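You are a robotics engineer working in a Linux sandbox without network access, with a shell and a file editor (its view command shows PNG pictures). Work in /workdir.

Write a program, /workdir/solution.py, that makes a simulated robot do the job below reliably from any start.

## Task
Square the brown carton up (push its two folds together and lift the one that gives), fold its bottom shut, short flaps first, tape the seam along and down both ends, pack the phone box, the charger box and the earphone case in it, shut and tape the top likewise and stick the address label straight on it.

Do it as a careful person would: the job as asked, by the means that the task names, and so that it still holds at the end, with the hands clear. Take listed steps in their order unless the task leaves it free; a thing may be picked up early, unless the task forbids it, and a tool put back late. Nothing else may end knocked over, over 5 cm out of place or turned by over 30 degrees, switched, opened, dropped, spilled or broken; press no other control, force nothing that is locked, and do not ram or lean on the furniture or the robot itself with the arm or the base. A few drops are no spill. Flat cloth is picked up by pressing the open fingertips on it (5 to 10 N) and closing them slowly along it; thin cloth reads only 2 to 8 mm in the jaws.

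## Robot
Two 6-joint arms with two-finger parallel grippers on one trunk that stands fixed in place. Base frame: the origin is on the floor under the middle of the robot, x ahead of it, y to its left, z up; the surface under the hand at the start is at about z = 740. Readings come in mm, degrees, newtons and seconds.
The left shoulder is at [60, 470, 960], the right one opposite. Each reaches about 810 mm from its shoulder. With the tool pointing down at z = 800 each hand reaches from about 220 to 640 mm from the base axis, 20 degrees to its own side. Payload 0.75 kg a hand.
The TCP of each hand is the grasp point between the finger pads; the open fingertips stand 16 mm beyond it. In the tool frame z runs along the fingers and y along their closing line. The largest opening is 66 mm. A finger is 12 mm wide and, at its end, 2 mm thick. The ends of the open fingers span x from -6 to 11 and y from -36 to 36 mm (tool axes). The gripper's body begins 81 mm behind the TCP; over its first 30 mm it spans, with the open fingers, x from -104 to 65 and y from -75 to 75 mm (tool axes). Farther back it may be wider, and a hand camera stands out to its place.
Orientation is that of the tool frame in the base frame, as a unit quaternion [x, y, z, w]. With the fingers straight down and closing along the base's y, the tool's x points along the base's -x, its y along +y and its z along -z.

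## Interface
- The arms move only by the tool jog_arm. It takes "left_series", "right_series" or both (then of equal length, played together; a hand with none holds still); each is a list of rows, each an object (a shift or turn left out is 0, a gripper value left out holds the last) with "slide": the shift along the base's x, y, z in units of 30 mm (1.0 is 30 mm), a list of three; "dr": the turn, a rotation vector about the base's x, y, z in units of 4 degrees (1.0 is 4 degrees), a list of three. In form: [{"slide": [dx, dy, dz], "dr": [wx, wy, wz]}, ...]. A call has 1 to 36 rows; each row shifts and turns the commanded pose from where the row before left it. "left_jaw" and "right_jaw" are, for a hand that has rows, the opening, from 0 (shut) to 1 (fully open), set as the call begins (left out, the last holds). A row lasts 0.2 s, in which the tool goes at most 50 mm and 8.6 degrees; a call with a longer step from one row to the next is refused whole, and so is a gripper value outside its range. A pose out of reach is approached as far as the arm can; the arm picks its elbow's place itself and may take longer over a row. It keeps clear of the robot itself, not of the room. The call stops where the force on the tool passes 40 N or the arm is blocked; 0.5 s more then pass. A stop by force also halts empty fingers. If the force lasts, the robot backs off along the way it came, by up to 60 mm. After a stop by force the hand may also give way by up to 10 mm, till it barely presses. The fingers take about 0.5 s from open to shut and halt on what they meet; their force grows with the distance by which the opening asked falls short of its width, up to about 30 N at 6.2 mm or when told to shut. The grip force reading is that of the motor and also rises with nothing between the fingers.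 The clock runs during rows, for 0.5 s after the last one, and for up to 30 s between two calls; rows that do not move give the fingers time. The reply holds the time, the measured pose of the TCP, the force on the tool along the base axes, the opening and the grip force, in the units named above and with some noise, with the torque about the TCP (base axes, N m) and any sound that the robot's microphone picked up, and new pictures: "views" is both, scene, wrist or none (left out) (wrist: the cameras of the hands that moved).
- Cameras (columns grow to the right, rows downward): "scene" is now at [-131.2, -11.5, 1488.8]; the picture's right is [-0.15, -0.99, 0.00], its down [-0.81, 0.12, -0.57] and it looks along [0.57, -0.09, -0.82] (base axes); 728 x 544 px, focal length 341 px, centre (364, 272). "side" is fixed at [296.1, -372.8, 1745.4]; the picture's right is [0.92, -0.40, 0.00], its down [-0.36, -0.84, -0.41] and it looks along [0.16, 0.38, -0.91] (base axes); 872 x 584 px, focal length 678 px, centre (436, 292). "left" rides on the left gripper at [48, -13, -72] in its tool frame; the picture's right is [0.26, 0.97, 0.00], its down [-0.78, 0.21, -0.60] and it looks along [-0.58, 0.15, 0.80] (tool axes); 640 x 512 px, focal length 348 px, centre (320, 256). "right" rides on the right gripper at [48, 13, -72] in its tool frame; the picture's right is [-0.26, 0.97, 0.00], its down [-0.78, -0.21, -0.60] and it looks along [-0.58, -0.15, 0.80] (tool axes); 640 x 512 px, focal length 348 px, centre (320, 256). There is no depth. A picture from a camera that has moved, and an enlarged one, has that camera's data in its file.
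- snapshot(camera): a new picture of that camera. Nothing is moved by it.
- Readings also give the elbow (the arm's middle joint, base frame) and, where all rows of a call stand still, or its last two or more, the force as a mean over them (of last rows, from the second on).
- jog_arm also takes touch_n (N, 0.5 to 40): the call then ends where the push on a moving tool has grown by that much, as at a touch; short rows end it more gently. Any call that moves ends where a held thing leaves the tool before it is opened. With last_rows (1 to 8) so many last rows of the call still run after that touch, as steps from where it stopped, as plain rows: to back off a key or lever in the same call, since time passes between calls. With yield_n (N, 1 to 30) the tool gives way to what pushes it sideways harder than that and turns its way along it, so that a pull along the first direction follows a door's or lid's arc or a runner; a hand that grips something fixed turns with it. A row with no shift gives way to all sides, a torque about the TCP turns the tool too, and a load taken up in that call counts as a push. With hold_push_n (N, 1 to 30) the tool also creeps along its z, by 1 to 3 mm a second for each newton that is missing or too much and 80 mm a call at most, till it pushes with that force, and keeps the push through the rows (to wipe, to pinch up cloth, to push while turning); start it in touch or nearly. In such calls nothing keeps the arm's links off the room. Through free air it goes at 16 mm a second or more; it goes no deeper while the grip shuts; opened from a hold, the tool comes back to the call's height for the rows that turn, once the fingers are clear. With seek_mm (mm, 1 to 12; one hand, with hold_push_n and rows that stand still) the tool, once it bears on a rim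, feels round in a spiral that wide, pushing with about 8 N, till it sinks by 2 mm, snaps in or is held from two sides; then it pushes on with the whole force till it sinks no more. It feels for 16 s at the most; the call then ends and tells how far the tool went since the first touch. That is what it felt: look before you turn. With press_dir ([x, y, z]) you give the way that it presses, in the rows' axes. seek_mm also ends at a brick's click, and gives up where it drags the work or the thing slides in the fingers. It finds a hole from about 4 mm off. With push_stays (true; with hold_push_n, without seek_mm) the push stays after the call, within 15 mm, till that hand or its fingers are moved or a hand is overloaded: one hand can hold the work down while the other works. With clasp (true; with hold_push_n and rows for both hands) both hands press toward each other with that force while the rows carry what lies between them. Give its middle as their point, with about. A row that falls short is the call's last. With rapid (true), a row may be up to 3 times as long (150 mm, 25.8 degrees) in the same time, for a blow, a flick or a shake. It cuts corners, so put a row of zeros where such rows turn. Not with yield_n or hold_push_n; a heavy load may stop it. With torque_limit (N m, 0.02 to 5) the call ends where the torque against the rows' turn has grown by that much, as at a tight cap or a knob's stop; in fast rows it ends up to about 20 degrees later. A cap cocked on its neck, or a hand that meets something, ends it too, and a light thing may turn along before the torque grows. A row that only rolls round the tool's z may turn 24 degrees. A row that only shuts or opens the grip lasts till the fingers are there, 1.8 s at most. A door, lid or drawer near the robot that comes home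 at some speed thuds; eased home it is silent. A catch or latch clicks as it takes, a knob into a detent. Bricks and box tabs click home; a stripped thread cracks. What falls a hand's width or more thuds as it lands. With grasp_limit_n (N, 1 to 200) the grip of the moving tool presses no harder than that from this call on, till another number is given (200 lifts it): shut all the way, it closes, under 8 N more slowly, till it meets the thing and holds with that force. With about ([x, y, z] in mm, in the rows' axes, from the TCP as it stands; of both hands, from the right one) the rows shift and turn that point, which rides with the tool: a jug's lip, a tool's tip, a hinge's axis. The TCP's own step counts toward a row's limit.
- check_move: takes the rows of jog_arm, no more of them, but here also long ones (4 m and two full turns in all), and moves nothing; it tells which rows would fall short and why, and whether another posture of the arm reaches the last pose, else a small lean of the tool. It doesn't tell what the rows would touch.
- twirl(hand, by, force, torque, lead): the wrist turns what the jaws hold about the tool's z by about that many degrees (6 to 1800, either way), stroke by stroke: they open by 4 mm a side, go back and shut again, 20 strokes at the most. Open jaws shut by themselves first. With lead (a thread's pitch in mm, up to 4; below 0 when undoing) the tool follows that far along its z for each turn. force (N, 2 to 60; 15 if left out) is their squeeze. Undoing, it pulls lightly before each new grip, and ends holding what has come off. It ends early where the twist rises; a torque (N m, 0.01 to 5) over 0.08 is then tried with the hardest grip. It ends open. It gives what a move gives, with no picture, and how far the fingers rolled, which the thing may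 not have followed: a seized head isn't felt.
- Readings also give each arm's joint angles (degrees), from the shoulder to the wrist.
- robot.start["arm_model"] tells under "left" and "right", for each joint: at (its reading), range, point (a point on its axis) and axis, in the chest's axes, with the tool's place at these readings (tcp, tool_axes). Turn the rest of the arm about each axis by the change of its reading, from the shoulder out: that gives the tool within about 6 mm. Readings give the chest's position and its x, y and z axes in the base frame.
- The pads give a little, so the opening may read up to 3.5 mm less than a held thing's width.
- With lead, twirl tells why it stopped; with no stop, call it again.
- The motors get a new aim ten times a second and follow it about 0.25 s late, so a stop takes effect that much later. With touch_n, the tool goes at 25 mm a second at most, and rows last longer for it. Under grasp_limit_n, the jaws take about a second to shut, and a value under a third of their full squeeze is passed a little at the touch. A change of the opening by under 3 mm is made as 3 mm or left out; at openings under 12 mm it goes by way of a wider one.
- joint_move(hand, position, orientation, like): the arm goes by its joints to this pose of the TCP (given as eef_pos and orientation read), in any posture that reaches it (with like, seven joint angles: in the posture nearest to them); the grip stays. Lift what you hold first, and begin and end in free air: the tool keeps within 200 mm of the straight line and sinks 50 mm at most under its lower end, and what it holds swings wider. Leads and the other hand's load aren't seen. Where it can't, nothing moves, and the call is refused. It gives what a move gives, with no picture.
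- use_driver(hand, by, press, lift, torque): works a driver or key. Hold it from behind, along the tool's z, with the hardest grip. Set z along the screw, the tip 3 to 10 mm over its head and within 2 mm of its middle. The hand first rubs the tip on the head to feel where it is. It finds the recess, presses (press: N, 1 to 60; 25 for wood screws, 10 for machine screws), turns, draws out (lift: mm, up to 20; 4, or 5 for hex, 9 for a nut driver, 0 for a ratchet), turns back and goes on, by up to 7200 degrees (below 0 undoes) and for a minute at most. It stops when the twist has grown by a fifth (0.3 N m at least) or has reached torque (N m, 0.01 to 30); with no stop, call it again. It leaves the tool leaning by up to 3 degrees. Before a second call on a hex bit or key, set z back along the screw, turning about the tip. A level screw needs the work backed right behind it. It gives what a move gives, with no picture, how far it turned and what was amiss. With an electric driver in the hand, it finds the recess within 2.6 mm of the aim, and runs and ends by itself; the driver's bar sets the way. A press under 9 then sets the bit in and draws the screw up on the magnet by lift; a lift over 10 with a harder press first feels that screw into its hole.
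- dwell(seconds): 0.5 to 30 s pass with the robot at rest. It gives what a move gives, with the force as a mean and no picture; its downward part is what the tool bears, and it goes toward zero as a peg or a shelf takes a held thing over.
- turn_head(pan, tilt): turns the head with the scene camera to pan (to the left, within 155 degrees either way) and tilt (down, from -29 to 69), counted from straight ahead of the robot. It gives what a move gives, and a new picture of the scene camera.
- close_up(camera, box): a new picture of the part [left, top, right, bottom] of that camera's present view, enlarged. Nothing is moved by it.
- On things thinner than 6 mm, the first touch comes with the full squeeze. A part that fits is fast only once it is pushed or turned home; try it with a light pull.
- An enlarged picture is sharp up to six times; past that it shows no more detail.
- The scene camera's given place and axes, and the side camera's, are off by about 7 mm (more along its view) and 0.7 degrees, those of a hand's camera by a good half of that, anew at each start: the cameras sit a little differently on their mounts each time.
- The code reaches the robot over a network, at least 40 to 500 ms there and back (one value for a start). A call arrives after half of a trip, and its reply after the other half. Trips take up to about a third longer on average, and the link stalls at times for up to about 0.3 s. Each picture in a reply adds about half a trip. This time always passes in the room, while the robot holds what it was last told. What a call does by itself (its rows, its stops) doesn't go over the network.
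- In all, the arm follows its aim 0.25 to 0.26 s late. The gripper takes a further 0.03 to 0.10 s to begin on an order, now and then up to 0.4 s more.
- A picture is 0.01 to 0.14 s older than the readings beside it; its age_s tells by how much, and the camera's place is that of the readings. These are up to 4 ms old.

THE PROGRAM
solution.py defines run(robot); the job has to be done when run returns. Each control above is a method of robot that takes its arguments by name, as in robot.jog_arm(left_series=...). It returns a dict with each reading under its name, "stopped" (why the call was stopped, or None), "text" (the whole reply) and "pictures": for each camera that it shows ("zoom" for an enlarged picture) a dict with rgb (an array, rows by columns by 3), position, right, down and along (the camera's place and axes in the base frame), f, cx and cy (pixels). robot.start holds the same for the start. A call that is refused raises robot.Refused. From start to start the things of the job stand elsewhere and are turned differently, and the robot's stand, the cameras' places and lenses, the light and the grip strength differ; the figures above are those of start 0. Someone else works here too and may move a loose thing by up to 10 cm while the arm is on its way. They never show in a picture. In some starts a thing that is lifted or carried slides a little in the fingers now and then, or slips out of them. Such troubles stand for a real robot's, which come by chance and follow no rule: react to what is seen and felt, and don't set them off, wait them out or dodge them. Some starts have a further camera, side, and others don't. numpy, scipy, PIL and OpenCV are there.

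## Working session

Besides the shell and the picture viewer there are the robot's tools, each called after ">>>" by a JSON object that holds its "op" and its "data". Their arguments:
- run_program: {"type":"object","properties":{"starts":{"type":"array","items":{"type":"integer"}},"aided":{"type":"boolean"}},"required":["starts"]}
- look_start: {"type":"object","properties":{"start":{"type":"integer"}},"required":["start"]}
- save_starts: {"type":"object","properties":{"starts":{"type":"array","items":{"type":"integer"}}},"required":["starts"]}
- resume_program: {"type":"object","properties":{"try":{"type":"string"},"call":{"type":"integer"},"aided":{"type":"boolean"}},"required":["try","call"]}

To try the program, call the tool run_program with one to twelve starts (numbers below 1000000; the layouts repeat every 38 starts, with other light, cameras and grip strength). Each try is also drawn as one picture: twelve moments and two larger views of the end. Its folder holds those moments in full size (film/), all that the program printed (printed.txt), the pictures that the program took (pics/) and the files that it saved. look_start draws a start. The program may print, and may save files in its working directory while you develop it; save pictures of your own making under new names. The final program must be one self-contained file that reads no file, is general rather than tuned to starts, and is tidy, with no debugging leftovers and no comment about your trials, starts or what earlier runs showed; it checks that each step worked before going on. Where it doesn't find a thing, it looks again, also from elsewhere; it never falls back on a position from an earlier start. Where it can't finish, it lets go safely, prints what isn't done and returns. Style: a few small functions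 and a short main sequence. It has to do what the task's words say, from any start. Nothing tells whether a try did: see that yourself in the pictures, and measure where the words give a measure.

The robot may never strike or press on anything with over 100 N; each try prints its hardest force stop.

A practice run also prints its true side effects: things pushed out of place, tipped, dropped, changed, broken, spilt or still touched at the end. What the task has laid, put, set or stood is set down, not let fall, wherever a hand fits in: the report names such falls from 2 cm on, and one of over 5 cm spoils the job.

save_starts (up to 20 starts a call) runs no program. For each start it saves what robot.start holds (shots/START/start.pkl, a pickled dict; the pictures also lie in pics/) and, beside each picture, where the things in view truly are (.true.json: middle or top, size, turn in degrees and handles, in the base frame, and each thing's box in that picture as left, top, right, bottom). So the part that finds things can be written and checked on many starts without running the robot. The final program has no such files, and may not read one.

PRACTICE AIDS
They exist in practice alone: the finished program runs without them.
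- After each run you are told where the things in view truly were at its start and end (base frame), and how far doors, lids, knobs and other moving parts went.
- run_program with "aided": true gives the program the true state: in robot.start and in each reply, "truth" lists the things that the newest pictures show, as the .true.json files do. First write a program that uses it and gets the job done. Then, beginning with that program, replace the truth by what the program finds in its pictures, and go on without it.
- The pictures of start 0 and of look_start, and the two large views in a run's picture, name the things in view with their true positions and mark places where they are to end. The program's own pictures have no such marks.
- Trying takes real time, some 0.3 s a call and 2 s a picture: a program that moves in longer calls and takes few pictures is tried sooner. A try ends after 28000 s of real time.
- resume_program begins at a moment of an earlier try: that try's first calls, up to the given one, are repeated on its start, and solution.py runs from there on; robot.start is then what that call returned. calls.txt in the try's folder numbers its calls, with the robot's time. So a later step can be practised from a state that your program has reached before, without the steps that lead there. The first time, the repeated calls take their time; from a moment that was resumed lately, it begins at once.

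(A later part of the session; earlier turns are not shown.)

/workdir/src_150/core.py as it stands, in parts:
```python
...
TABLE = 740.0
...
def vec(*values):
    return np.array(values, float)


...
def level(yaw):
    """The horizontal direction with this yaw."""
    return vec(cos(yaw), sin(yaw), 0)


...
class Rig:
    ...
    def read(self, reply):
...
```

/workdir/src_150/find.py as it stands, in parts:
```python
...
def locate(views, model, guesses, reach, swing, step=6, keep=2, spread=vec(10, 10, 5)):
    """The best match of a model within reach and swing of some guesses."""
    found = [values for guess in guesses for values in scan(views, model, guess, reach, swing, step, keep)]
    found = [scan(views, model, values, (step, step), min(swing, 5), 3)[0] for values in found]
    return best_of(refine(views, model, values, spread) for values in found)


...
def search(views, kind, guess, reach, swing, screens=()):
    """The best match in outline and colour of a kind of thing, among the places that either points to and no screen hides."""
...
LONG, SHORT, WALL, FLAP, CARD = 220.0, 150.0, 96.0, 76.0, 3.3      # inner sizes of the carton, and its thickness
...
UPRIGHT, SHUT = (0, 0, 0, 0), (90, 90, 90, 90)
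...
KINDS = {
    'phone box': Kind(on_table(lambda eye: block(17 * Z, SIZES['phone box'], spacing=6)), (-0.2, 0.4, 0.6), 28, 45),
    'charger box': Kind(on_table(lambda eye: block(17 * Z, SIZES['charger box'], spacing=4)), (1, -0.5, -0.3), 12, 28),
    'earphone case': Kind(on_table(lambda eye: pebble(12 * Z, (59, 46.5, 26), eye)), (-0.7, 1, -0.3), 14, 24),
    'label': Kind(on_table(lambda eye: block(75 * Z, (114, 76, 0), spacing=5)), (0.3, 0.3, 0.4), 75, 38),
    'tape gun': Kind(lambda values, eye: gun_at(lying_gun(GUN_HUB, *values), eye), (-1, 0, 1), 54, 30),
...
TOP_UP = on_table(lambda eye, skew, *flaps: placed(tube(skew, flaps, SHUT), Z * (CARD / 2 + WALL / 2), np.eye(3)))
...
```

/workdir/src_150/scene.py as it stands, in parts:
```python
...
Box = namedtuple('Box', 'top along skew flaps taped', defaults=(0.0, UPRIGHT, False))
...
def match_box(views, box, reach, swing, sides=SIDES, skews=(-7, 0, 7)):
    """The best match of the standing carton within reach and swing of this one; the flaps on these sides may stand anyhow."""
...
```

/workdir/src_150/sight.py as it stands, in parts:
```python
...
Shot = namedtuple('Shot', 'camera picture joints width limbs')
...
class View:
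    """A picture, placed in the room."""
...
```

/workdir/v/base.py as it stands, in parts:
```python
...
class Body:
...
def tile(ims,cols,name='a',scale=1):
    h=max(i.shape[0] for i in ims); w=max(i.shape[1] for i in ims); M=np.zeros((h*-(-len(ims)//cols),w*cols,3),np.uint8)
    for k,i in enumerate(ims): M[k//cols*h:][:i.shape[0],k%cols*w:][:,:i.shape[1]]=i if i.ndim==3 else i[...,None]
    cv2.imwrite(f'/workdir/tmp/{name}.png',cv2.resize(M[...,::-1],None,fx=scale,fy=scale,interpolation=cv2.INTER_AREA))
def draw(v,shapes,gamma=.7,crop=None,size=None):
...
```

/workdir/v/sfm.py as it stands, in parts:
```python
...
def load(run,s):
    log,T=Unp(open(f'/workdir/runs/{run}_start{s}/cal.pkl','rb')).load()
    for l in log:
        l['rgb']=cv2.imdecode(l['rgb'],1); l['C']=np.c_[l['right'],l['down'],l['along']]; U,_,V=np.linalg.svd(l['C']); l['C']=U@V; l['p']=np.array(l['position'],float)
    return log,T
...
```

View /workdir/tmp/a.png

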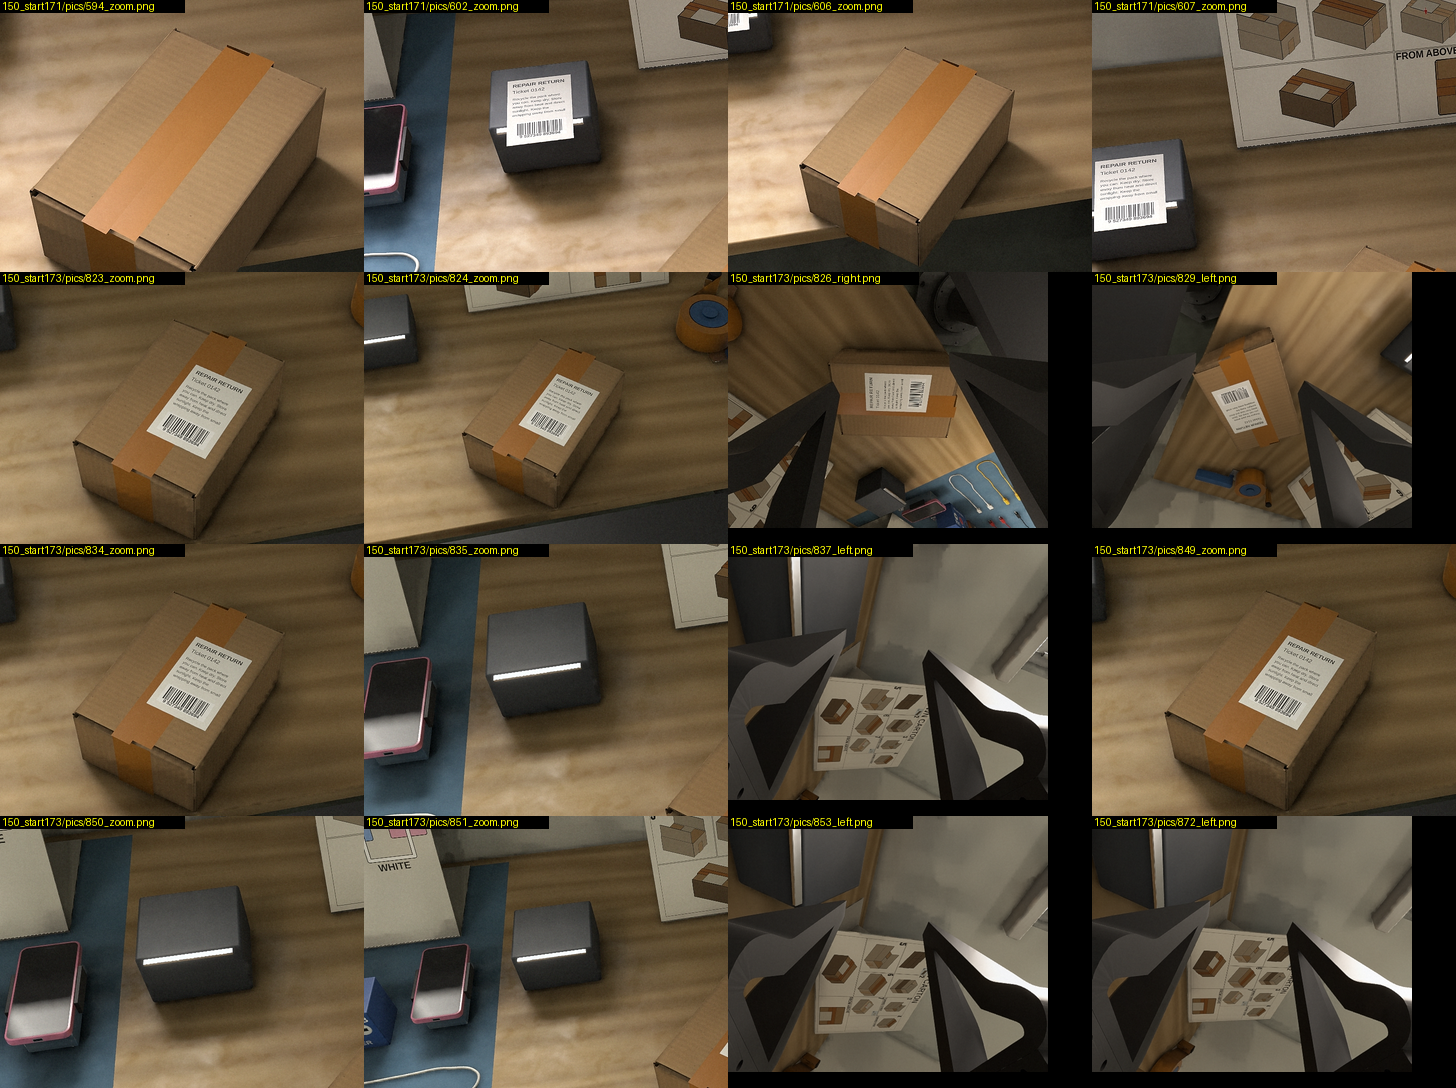

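```bash
cd /workdir && sed -n 1,140p src/sight.py; cat v/base.py; cat runs/150_start171/pics/602_zoom.json; ls runs/150_start175/pics | grep png | tr '\n' ' '
```

```text
# ---------------------------------------------------------------- cameras

# The right hand's camera in its tool frame, and a block round one finger.
HAND_CAMERA = Pose(vec(48, 13, -72), frame(vec(-0.58, -0.15, 0.8), x=vec(-0.26, 0.97, 0)))
FINGER = np.array([(x * way, y, z) for way in (1, -1) for x, y, z in
                   ((8, -2, 18), (8, 5, 18), (16, 14, -8), (26, 42, -45), (26, -2, -45), (26, -2, -75), (26, 42, -75))], float)
DIRECTIONS = np.arange(0, 180, 15)
# A picture with the camera that took it, the readings of the camera's arm, and the limbs of the others.
Shot = namedtuple('Shot', 'camera picture joints width limbs')


class Camera:
    """The head's camera or a hand's, and by how much it is off from where it is said to be."""

    def __init__(self, name, arm=None):
        self.name, self.arm = name, arm
        self.spread = vec(4, 4, 4, 0.4, 0.4, 0.4, 1.5, 0.5, 0.5, 3, 3, 3) if arm else vec(10, 10, 10, 0.7, 0.7, 0.7)
        self.errors = 0 * self.spread       # shift and turn on the mount, then the offsets of the arm's joints
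        self.whole = None

    def shot(self, rig, picture):
        readings = (self.arm.joints - self.arm.offsets, self.arm.width) if self.arm else (None, None)
        return Shot(self, picture, *readings, [limb for arm in rig.arms if arm is not self.arm for limb in arm.limbs()])

    def pose(self, shot, errors):
        """Where the camera truly was for a shot."""
        p, R = vec(*shot.picture['position']), frame(shot.picture['along'], x=shot.picture['right'])
        if not self.arm:
            return Pose(p + errors[:3], rotation(errors[3:]) @ R)
        read, true = self.arm.tcp(shot.joints), self.arm.tcp(shot.joints + errors[6:])
        return Pose(true.p + true.R @ (read.R.T @ (p - read.p) + errors[:3]), true.R @ rotation(errors[3:6]) @ read.R.T @ R)

    def aiming(self, place, point, roll=0.0):
        """The fingertips' pose that has this hand's camera at place, looking at point."""
        mirror = self.arm.mirror
        mount = mirror @ HAND_CAMERA.R @ np.diag([mirror[1, 1], 1, 1])
        R = frame(point - place, y=Z) @ turn(Z, roll) @ mount.T
        return Pose(place + R @ (FINGERTIPS.p - mirror @ HAND_CAMERA.p), R)


class View:
    """A picture, placed in the room."""

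    def __init__(self, shot):
        self.shot, self.rgb, self.f = shot, shot.picture['rgb'], shot.picture['f']
        self.centre = vec(shot.picture['cx'], shot.picture['cy']) - 0.5
        self.p, self.R, _ = shot.camera.pose(shot, shot.camera.errors)
        self.blurred = {}

    def without(self, thing):
        """The same view, with what a thing covers left out."""
        corners = np.array(list(product((-0.5, 0.5), (-0.5, 0.5), (0, 1)))) * thing.size
        corners = thing.centre + corners @ np.array([thing.along, cross(Z, thing.along), Z])
        return View(self.shot._replace(limbs=self.shot.limbs + [(corners, np.ones(8))]))

    def pixels(self, points):
        local = (points - self.p) @ self.R
        return local[..., :2] / np.maximum(local[..., 2:], 1) * self.f + self.centre

    def rays(self, pixels):
        """Unit directions, in the camera's axes, through these pixels."""
        rays = np.c_[(pixels - self.centre) / self.f, np.ones(len(pixels))]
        return rays / np.linalg.norm(rays, axis=1, keepdims=True)

    @cached_property
    def free(self):
        """Where the robot is not in the picture."""
        free, arm = np.ones(self.rgb.shape[:2], np.uint8), self.shot.camera.arm
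        hulls = [(middles + compass(10)[:, None] @ frame(middles[0] - self.p, x=self.R[:, 0]).T * radii[:, None]).reshape(-1, 3)
                 for middles, radii in self.shot.limbs]
        for side in (1, -1) if arm else ():
            p, R, _ = arm.tcp(self.shot.joints + arm.offsets)
            hulls.append(p + ((FINGER + Y * self.shot.width / 2) * (1, side, 1)) @ R.T)
        for corners in hulls:
            if ((corners - self.p) @ self.R[:, 2]).mean() > 0:
                cv2.fillConvexPoly(free, cv2.convexHull(np.int32(np.clip(self.pixels(corners), -2e4, 2e4))), 0)
        return free

    @cached_property
    def features(self):
        """Rays through marked spots, and what these spots look like."""
        grey = np.log(cv2.cvtColor(self.rgb, cv2.COLOR_RGB2GRAY) + np.float32(12))
        even = np.uint8(np.clip(128 + 110 * (grey - cv2.GaussianBlur(grey, (0, 0), 25)), 0, 255))
        spots, looks = cv2.SIFT_create(1200, contrastThreshold=0.02, enable_precise_upscale=True,
                                       ).detectAndCompute(even, cv2.erode(self.free, np.ones((9, 9))))
        if len(spots) < 10:
            return np.zeros((0, 3)), np.zeros((0, 128))
        return self.rays(np.array([spot.pt for spot in spots])), np.sqrt(looks / looks.sum(1, keepdims=True))

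    @cached_property
    def ridges(self):
        """For each of the directions, how clearly an edge runs that way through each pixel: from 0 to 1."""
        image = cv2.GaussianBlur(np.float32(self.rgb), (0, 0), 0.9)
        dx, dy = cv2.Sobel(image, -1, 1, 0), cv2.Sobel(image, -1, 0, 1)
        slopes = (cv2.filter2D(dy * cos(angle) - dx * sin(angle), -1, streak(angle, 5)) for angle in DIRECTIONS)
        strengths = np.array([cv2.transform(slope * slope, np.ones((1, 3))) for slope in slopes])
        usual = np.exp(cv2.GaussianBlur(np.log(strengths.mean(0) + 4), (0, 0), 14))
        crests = [strength >= cv2.dilate(strength, np.uint8(streak(angle + 90, 1) > 0.1))
                  for strength, angle in zip(strengths, DIRECTIONS)]
        return (crests & (strengths > 0.6 * strengths.max(0))) * self.free * strengths / (strengths + 7 * usual)

    def nearness(self, reach):
        """The ridges, spread over about this many pixels, less what is found by chance."""
        reach = max(1, round(reach))
        if reach not in self.blurred:
            disc = cv2.getStructuringElement(cv2.MORPH_ELLIPSE, (reach // 2 * 2 + 1,) * 2)
            maps = (cv2.dilate(cv2.blur(ridge, (3, 3)) * 3 if reach > 2 else ridge, disc) for ridge in self.ridges)
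            maps = (cv2.GaussianBlur(near, (0, 0), reach / 2.5) for near in maps)
            maps = [near - cv2.blur(near, (8 * reach + 1,) * 2) for near in maps]
            self.blurred[reach] = np.pad(maps, ((0, 0), (1, 1), (1, 1))).astype(np.float16)
        return self.blurred[reach]

    def trace(self, points, ways):
        """The pixels of points on edges, and the unit directions in which these edges run there."""
        pixels = self.pixels(points)
        ways = self.pixels(points + ways) - pixels
        return pixels, ways / (np.linalg.norm(ways, axis=-1, keepdims=True) + 1e-9)

    def sample(self, maps, pixels, ways):
        """The values of a padded stack of maps, one for each direction."""
        which = np.rint(np.arctan2(ways[..., 1], ways[..., 0]) / math.pi * len(DIRECTIONS)).astype(int) % len(DIRECTIONS)
        column, row = (np.clip(pixels[..., i] + 1.5, 0, maps.shape[2 - i] - 1).astype(int) for i in (0, 1))
        return maps[which, row, column].astype(np.float32)

    def shows(self, points):
        pixels = np.rint(np.clip(self.pixels(points), -1, self.rgb.shape[1::-1])).astype(int) + 1
        return np.pad(self.free, 1)[pixels[..., 1], pixels[..., 0]] > 0


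def streak(angle, reach):
    """A kernel that averages along a line."""
    x, y = np.meshgrid(*[np.arange(-reach, reach + 1)] * 2)
    kernel = np.maximum(0, 1 - np.abs(y * cos(angle) - x * sin(angle))) * (np.hypot(x, y) < reach + 0.5)
    return np.float32(kernel / kernel.sum())


def look(rig, camera):
    """All that a camera sees."""
    camera.whole = camera.shot(rig, rig.call('snapshot', camera=camera.name)['pictures'][camera.name])
    return View(camera.whole)
exec(open('/workdir/x/load.py').read())
import json,time
np.set_printoptions(precision=2)
class Body:
    def __init__(s,errors=None):
        s.left,s.right=s.arms=Arm('left'),Arm('right'); s.head=Camera('scene'); s.cams={c.name:c for c in(s.head,s.left.camera,s.right.camera)}
        for a in s.arms: a.joints=a.goal=np.zeros(6); a.width=66
        for k,e in (errors or {}).items():
            s.cams[k].errors=e
            if s.cams[k].arm: s.cams[k].arm.offsets=e[6:]
    def view(s,p): return View(Shot(s.cams[p['cam']],dict(p,rgb=cv2.imdecode(p['rgb'],1) if p['rgb'].ndim<3 else p['rgb']),p['joints'],p['width'],p.get('limbs',[])))
def unp(f): return Unp(open(f,'rb')).load()
def tile(ims,cols,name='a',scale=1):
    h=max(i.shape[0] for i in ims); w=max(i.shape[1] for i in ims); M=np.zeros((h*-(-len(ims)//cols),w*cols,3),np.uint8)
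    for k,i in enumerate(ims): M[k//cols*h:][:i.shape[0],k%cols*w:][:,:i.shape[1]]=i if i.ndim==3 else i[...,None]
    cv2.imwrite(f'/workdir/tmp/{name}.png',cv2.resize(M[...,::-1],None,fx=scale,fy=scale,interpolation=cv2.INTER_AREA))
def draw(v,shapes,gamma=.7,crop=None,size=None):
    im=(255*(v.rgb/255.)**gamma).astype(np.uint8); k=1; o=np.zeros(2)
    if crop is not None:
        c=v.pixels(crop[0]); h=crop[1]*v.f/norm(crop[0]-v.p); k=size/2/h; o=size/2-k*c
        im=cv2.warpAffine(im,np.c_[np.eye(2)*k,o],(size,size),flags=cv2.INTER_CUBIC)
    for sh,col in zip(shapes,[(255,0,0),(0,255,255),(255,0,255),(0,255,0),(255,255,0),(0,0,255)]*3):
        if not isinstance(sh,Shape): sh=sh[0](sh[1],v.p)
        for u in v.pixels(sh.points[in_sight(v,sh)])*k+o:
            if abs(u).max()<3000: cv2.circle(im,tuple((u*16).round().astype(int)),16,col,-1,cv2.LINE_AA,4)
    return im
def survey_of(run,s):
    d=unp(f'/workdir/runs/{run}_start{s}/cal.pkl'); b=Body(d['errors']); return b,[b.view(p) for p in d['survey']],d['T']

def kept(run,s,pat):
    for f in sorted(glob.glob(f'/workdir/runs/{run}_start{s}/v{pat}.pkl')):
        d=unp(f); b=Body(d['errors']); b.T=d['T']; b.gauge=d['gauge']; b.args=d.get('args'); b.scene=Scene(); b.name=f.split('/')[-2][:3]+'_'+f.split('start')[-1][:-4]; yield b,[b.view(p) for p in d['views']]
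{"position": [-128.2, -15.2, 1493.1], "right": [-0.1894, -0.9819, 0.0], "down": [-0.7731, 0.1491, -0.6164], "along": [0.6053, -0.1167, -0.7874], "f": 1704.7, "cx": 830.5, "cy": 536.0, "age_s": 0.03}000_left.png 000_right.png 000_scene.png 000_side.png 005_scene.png 006_zoom.png 007_zoom.png 008_zoom.png 012_left.png 015_left.png 017_left.png 019_left.png 022_left.png 024_left.png 027_left.png 029_left.png 032_left.png 035_left.png 040_right.png 042_right.png 045_right.png 047_right.png 050_right.png 052_right.png 055_right.png 057_right.png 060_right.png 062_right.png 066_scene.png 067_zoom.png 068_zoom.png 069_zoom.png 071_zoom.png 074_left.png 078_right.png 083_scene.png 084_zoom.png 085_zoom.png 086_zoom.png 087_zoom.png 090_left.png 094_right.png 099_scene.png 100_zoom.png 101_zoom.png 102_zoom.png 103_zoom.png 106_left.png 108_zoom.png 109_zoom.png 110_zoom.png 123_zoom.png 152_zoom.png 169_zoom.png 182_zoom.png 192_zoom.png 210_zoom.png 223_zoom.png 234_zoom.png 244_zoom.png 252_zoom.png 254_right.png 268_zoom.png 270_right.png 285_zoom.png 286_left.png 337_zoom.png 349_zoom.png 350_zoom.png 351_zoom.png 354_left.png 357_right.png 371_zoom.png 381_zoom.png 406_zoom.png 408_left.png 414_left.png 424_zoom.png 434_zoom.png 435_zoom.png 437_left.png 443_left.png 451_zoom.png 461_zoom.png 462_zoom.png 464_left.png 469_left.png 480_zoom.png 490_zoom.png 491_zoom.png 504_zoom.png 514_zoom.png 531_zoom.png 549_zoom.png 559_zoom.png 567_zoom.png 578_zoom.png 581_right.png 596_zoom.png 598_right.png 613_zoom.png 614_left.png 666_zoom.png 679_zoom.png 680_zoom.png 681_zoom.png 683_left.png 686_right.png 688_zoom.png 690_left.png 768_zoom.png 769_zoom.png 
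```

```bash
cd /workdir && sed -n 140,270p src/sight.py; cat x/load.py; P=runs/150_start175/pics; python3 mont.py tmp/a.png 4 0.5 $P/{066_scene,069_zoom,071_zoom,074_left,078_right,087_zoom,090_left,094_right,102_zoom,103_zoom,106_left,108_zoom}.png
```

```text
    return View(camera.whole)


def look_at(rig, camera, point, radius):
    """What a camera sees within about this radius of a point, enlarged."""
    whole = View(camera.whole) if camera.whole and not camera.arm else look(rig, camera)
    size = vec(*whole.rgb.shape[1::-1])
    half = np.clip(radius * whole.f / norm(point - whole.p) / size[0], 1 / 12, 1 / 2) * size
    if half[0] > 0.4 * size[0] and camera.arm:
        return whole
    middle = np.clip(whole.pixels(point), half, size - half)
    box = [int(round(value)) for value in (*(middle - half), *(middle + half))]
    return View(camera.shot(rig, rig.call('close_up', camera=camera.name, box=box)['pictures']['zoom']))


# ---------------------------------------------------------------- calibration

def matches(a, b):
    """Pairs of rays with which two views see the same spots."""
    (rays_a, looks_a), (rays_b, looks_b) = a.features, b.features
    if not len(rays_a) or not len(rays_b) or norm(a.p - b.p) < 20:
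        return np.zeros((0, 6))
    alike = looks_a @ looks_b.T
    partner, (second, best) = alike.argmax(1), np.partition(alike, -2, axis=1)[:, -2:].T
    sure = (alike.argmax(0)[partner] == np.arange(len(partner))) & (1 - best < 0.64 * (1 - second))
    pairs = np.c_[rays_a[sure], rays_b[partner[sure]]]
    pairs = pairs[np.abs(miss(b.p - a.p, pairs[:, :3] @ a.R.T, pairs[:, 3:] @ b.R.T)) < 12]
    if len(pairs) < 14:
        return pairs[:0]
    spots = pairs[:, :2] / pairs[:, 2:3], pairs[:, 3:5] / pairs[:, 5:]
    agree = cv2.findEssentialMat(*spots, np.eye(3), cv2.RANSAC, 0.999, 0.003)[1]
    agree = np.zeros(len(pairs), bool) if agree is None else agree.ravel() > 0
    return pairs[agree] if agree.sum() > max(12, 0.4 * len(pairs)) else pairs[:0]


def miss(baseline, rays_a, rays_b):
    """By how many degrees pairs of rays from two places fail to meet."""
    scale = np.sqrt((np.cross(baseline, rays_a) ** 2 + np.cross(baseline, rays_b) ** 2).sum(-1) + 1e-6)
    return np.degrees((baseline * np.cross(rays_a, rays_b)).sum(-1) / scale)


def fit(residuals, start, spread, scales):
    """Robust least squares, less tolerant with each scale, for values that lie within about spread of start.

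    Gives the values, and how uncertain they still are.
    """
    values = start
    for scale in scales:
        now = residuals(values)
        slopes = np.array([residuals(values + step) - now for step in np.diag(spread * 1e-3)]) * 1e3
        weighted = slopes / (1 + (now / scale) ** 2) ** 2 / scale ** 2
        covariance = np.linalg.inv(weighted @ slopes.T + np.eye(len(start)))
        values = values - spread * (covariance @ (weighted @ now + (values - start) / spread))
    return values, spread * np.sqrt(np.diag(covariance))


def fit_cameras(cameras, views):
    """Finds the errors of cameras and joints that make the views agree; tells how uncertain the wrists still are, in degrees."""
    found = [(i, j, matches(views[i], views[j])[:120]) for i, j in combinations(range(len(views)), 2)]
    first, second = np.repeat([(i, j) for i, j, _ in found], [len(pairs) for _, _, pairs in found], axis=0).T
    pairs = np.vstack([pairs for _, _, pairs in found])
    spread = np.concatenate([camera.spread for camera in cameras])

    def errors_in(values):
        return dict(zip(cameras, np.split(values, np.cumsum([len(camera.spread) for camera in cameras]))))

    def misses(values):
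        errors = errors_in(values)
        poses = [view.shot.camera.pose(view.shot, errors[view.shot.camera]) for view in views]
        p, R = np.array([pose.p for pose in poses]), np.array([pose.R for pose in poses])
        rays = np.einsum('nij,nj->ni', R[first], pairs[:, :3]), np.einsum('nij,nj->ni', R[second], pairs[:, 3:])
        return miss(p[second] - p[first], *rays)

    values, doubt = fit(misses, 0 * spread, spread, (5, 4, 2, 1, 0.5, 0.3, 0.2, 0.15, 0.15))
    for camera, errors in errors_in(values).items():
        camera.errors = errors
        if camera.arm:
            camera.arm.set_offsets(errors[6:])
    return max(doubts[9:11].max() for camera, doubts in errors_in(doubt).items() if camera.arm)


def calibration_poses(arm):
    """Varied poses, high over the table, from which a hand's camera sees the printed things at the back."""
    draw = np.random.default_rng(0).uniform
    while True:
        place = vec(draw(250, 520), 140 * arm.side - 110 + draw(-190, 190), draw(940, 1120))
        point = vec(draw(520, 700), 110 * arm.side - 70 + draw(-200, 200), 800)
        pose = arm.camera.aiming(place, point, draw(-150, 150))
        q = arm.posture(pose)
        if (q is not None and q[2] > 55 and q[4] > 22 and np.abs(q[[3, 5]]).max() < 135 and pose.p[0] < 520
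                and arm.clearance(pose, [Thing(TABLE * Z, X, (2000, 2000, 100))], 66) > 45):
            yield pose


def calibrate(rig):
    """Learns from pictures how far the joints' readings and the cameras' places are off."""
    rig.retire()
    rig.head.whole = rig.head.shot(rig, rig.call('turn_head', pan=-11, tilt=52)['pictures']['scene'])
    views = [look_at(rig, rig.head, point, 290) for point in (vec(680, -260, 830), vec(640, 200, 810), vec(420, 60, TABLE))]
    poses = {arm: calibration_poses(arm) for arm in rig.arms}
    for count in (10, 8):
        for arm in rig.arms:
            for pose in sorted(islice(poses[arm], count), key=lambda pose: arm.solve(pose)[5]):
                rig.swing({arm: pose})
                views.append(look(rig, arm.camera))
            rig.retire(arm)
        doubt = fit_cameras([rig.head, rig.left.camera, rig.right.camera], views)
        if doubt < 0.15:
            return
    raise Trouble('the cameras show too little to calibrate the arms')


def views_of(rig, point, radius):
    """Ever more views of a place: the head's with the free hands out of the way, a wider one, then these hands' own, too."""
    rig.retire()
    yield [look_at(rig, rig.head, point, radius)]
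    views = [look_at(rig, rig.head, point, 1.3 * radius)]
    yield views
    for arm in sorted((arm for arm in rig.arms if not arm.busy), key=lambda arm: -arm.side * point[1]):
        place = point + arm.homeward(point) * max(170, norm(arm.mirror @ SHOULDER - point) - 470)
        rig.swing({arm: arm.camera.aiming(at_height(place, 1120), point)}, jaws={arm: 66})
        views = views + [look(rig, arm.camera)]
        rig.retire(arm)
        yield from (views, views[-1:])
import sys,pickle,io,glob,types,numpy as np
G={'__name__':'sol','DRY':1}
exec(''.join(open(f'/workdir/src/{n}.py').read()+'\n' for n in open('/workdir/src/ORDER').read().split())+open('/workdir/x/util.py').read()+'STATE=""\n'+open('/workdir/x/wrap.py').read(),G)
globals().update({k:v for k,v in G.items() if k!='__name__'})
def rec(run,s="*"): return Unp(open(glob.glob(f"/workdir/runs/{run:03d}_start{s}")[0]+"/rec.pkl","rb")).load()
sys.modules['<run_path>']=types.ModuleType('<run_path>')
def states(run,s="*"):
    log=pickle.load(open(glob.glob(f"/workdir/runs/{run:03d}_start{s}")[0]+"/state.pkl","rb"))
    return {n:Unp(io.BytesIO(v)).load() for n,v in log.items()}
def jac(a,q):
    t0=a.tcp(q); J=[]
    for i in range(6):
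        t=a.tcp(q+0.01*np.eye(6)[i]); J.append(np.r_[(t.p-t0.p)/1000,np.radians(turn_between(t0.R,t.R))]/np.radians(0.01))
    return np.array(J)
```

View /workdir/tmp/a.png

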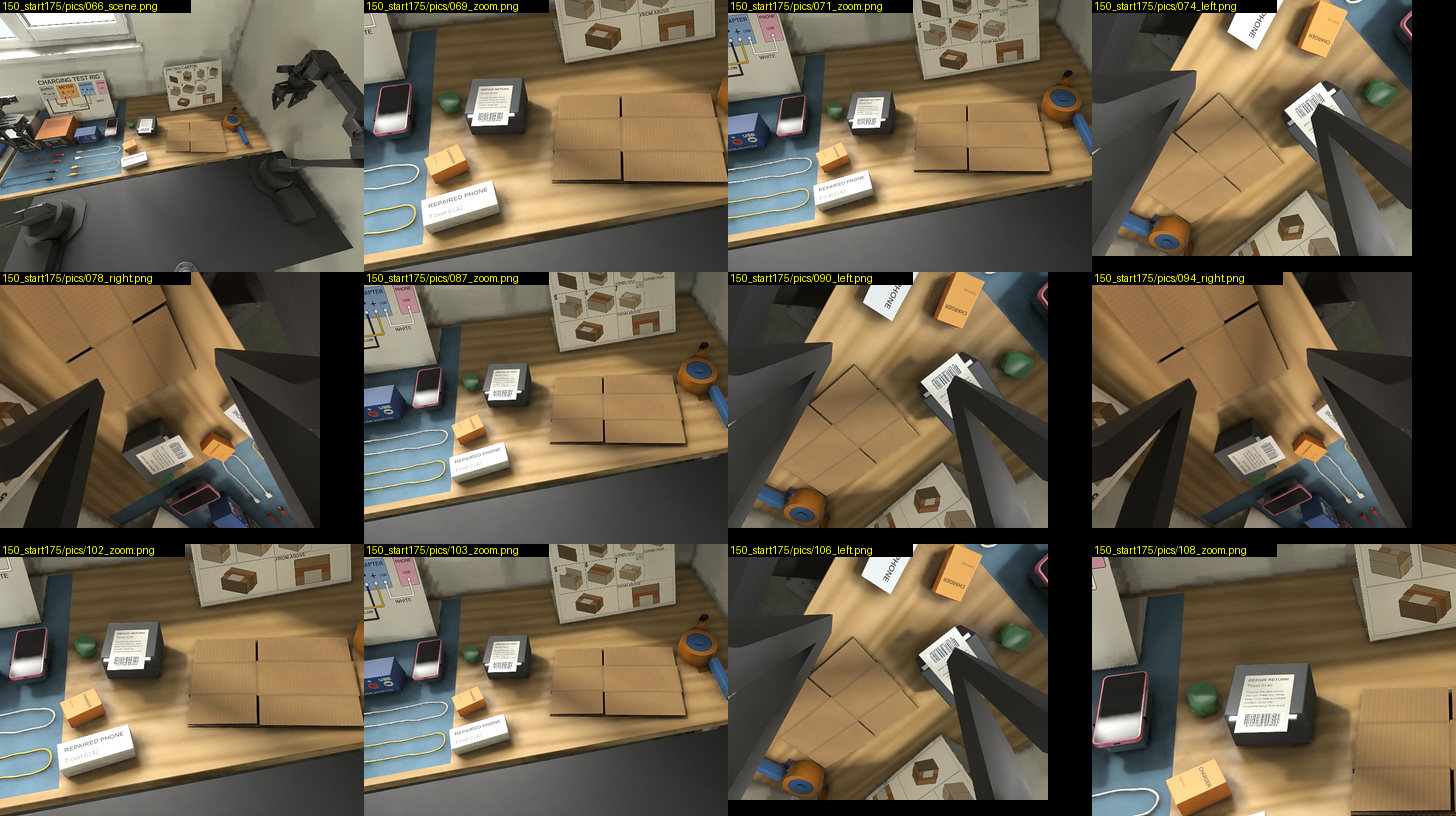

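```bash
cd /workdir && cat > tmp/o1.py <<'EOF'
exec(open('/workdir/v/base.py').read())
b=Body()
def hv(run,n):
    f=f'/workdir/runs/{run}/pics/{n}_zoom'; p=json.load(open(f+'.json')); p['rgb']=cv2.imread(f+'.png')[...,::-1].copy()
    return View(Shot(b.head,p,None,None,[]))
if __name__=='__main__':
  ims=[]
  for n in ('602','607'):
    v=hv('150_start171',n)
    for reach in (30,125):
        m=search([v],KINDS['label'],vec(685,130,0),(reach,reach),50); print('label',n,reach,m)
    m2=locate([v],KINDS['label'].model,[vec(685,130,0)],(20,20),10,5); print(m2)
    ims.append(draw(v,[(KINDS['label'].model,m.values),(KINDS['label'].model,m2.values)]))
  for n in ('823','824','834'):
    v=hv('150_start173',n); box=Box(vec(377,-104,TABLE+CARD/2+WALL),level(139),0,SHUT,True)
    m=match_box([v],box,28,12,(),(0,)); print('box',n,m)
    if n=='823': ims.append(draw(v,[(TOP_UP,m.values)]))
  for n in ('069','071','087'):
    v=hv('150_start175',n); m=search([v],KINDS['earphone case'],vec(450,10,0),(220,290),90); print('case',n,m)
    if n=='069': ims.append(draw(v,[(KINDS['earphone case'].model,m.values)]))
  tile(ims,2,scale=.9)
EOF
python3 tmp/o1.py
```

```text
label 602 30 Match(values=array([681.48, 117.28,  -0.48]), score=np.float64(0.536699796977796))
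label 602 125 Match(values=array([681.6 , 117.22,  -0.47]), score=np.float64(0.5361858167146382))
Match(values=array([681.48, 117.28,  -0.48]), score=np.float64(0.536699796977796))
label 607 30 Match(values=array([681.41, 117.21,  -0.43]), score=np.float64(0.5049807899876645))
label 607 125 Match(values=array([681.41, 117.21,  -0.44]), score=np.float64(0.5049775776110197))
Match(values=array([681.35, 117.29,  -0.39]), score=np.float64(0.5038548519736842))
box 823 Match(values=array([ 364.25, -103.85,  139.81,   -0.21,   94.31,   88.22,   93.95,   88.54]), score=np.float64(0.2235601294530581))
box 824 Match(values=array([ 364.18, -103.76,  139.87,   -0.22,   95.34,   88.28,   94.67,   88.07]), score=np.float64(0.19257841475022947))
box 834 Match(values=array([ 364.3 , -103.81,  139.84,   -0.29,   93.33,   87.44,   94.45,   89.07]), score=np.float64(0.23989468742819392))
case 069 Match(values=array([606.  , 203.94,  19.09]), score=np.float64(0.2785485625267029))
case 071 Match(values=array([605.39, 203.14,  18.74]), score=np.float64(0.15189287662506104))
case 087 Match(values=array([605.86, 202.9 ,  18.5 ]), score=np.float64(0.1594566345214844))
```

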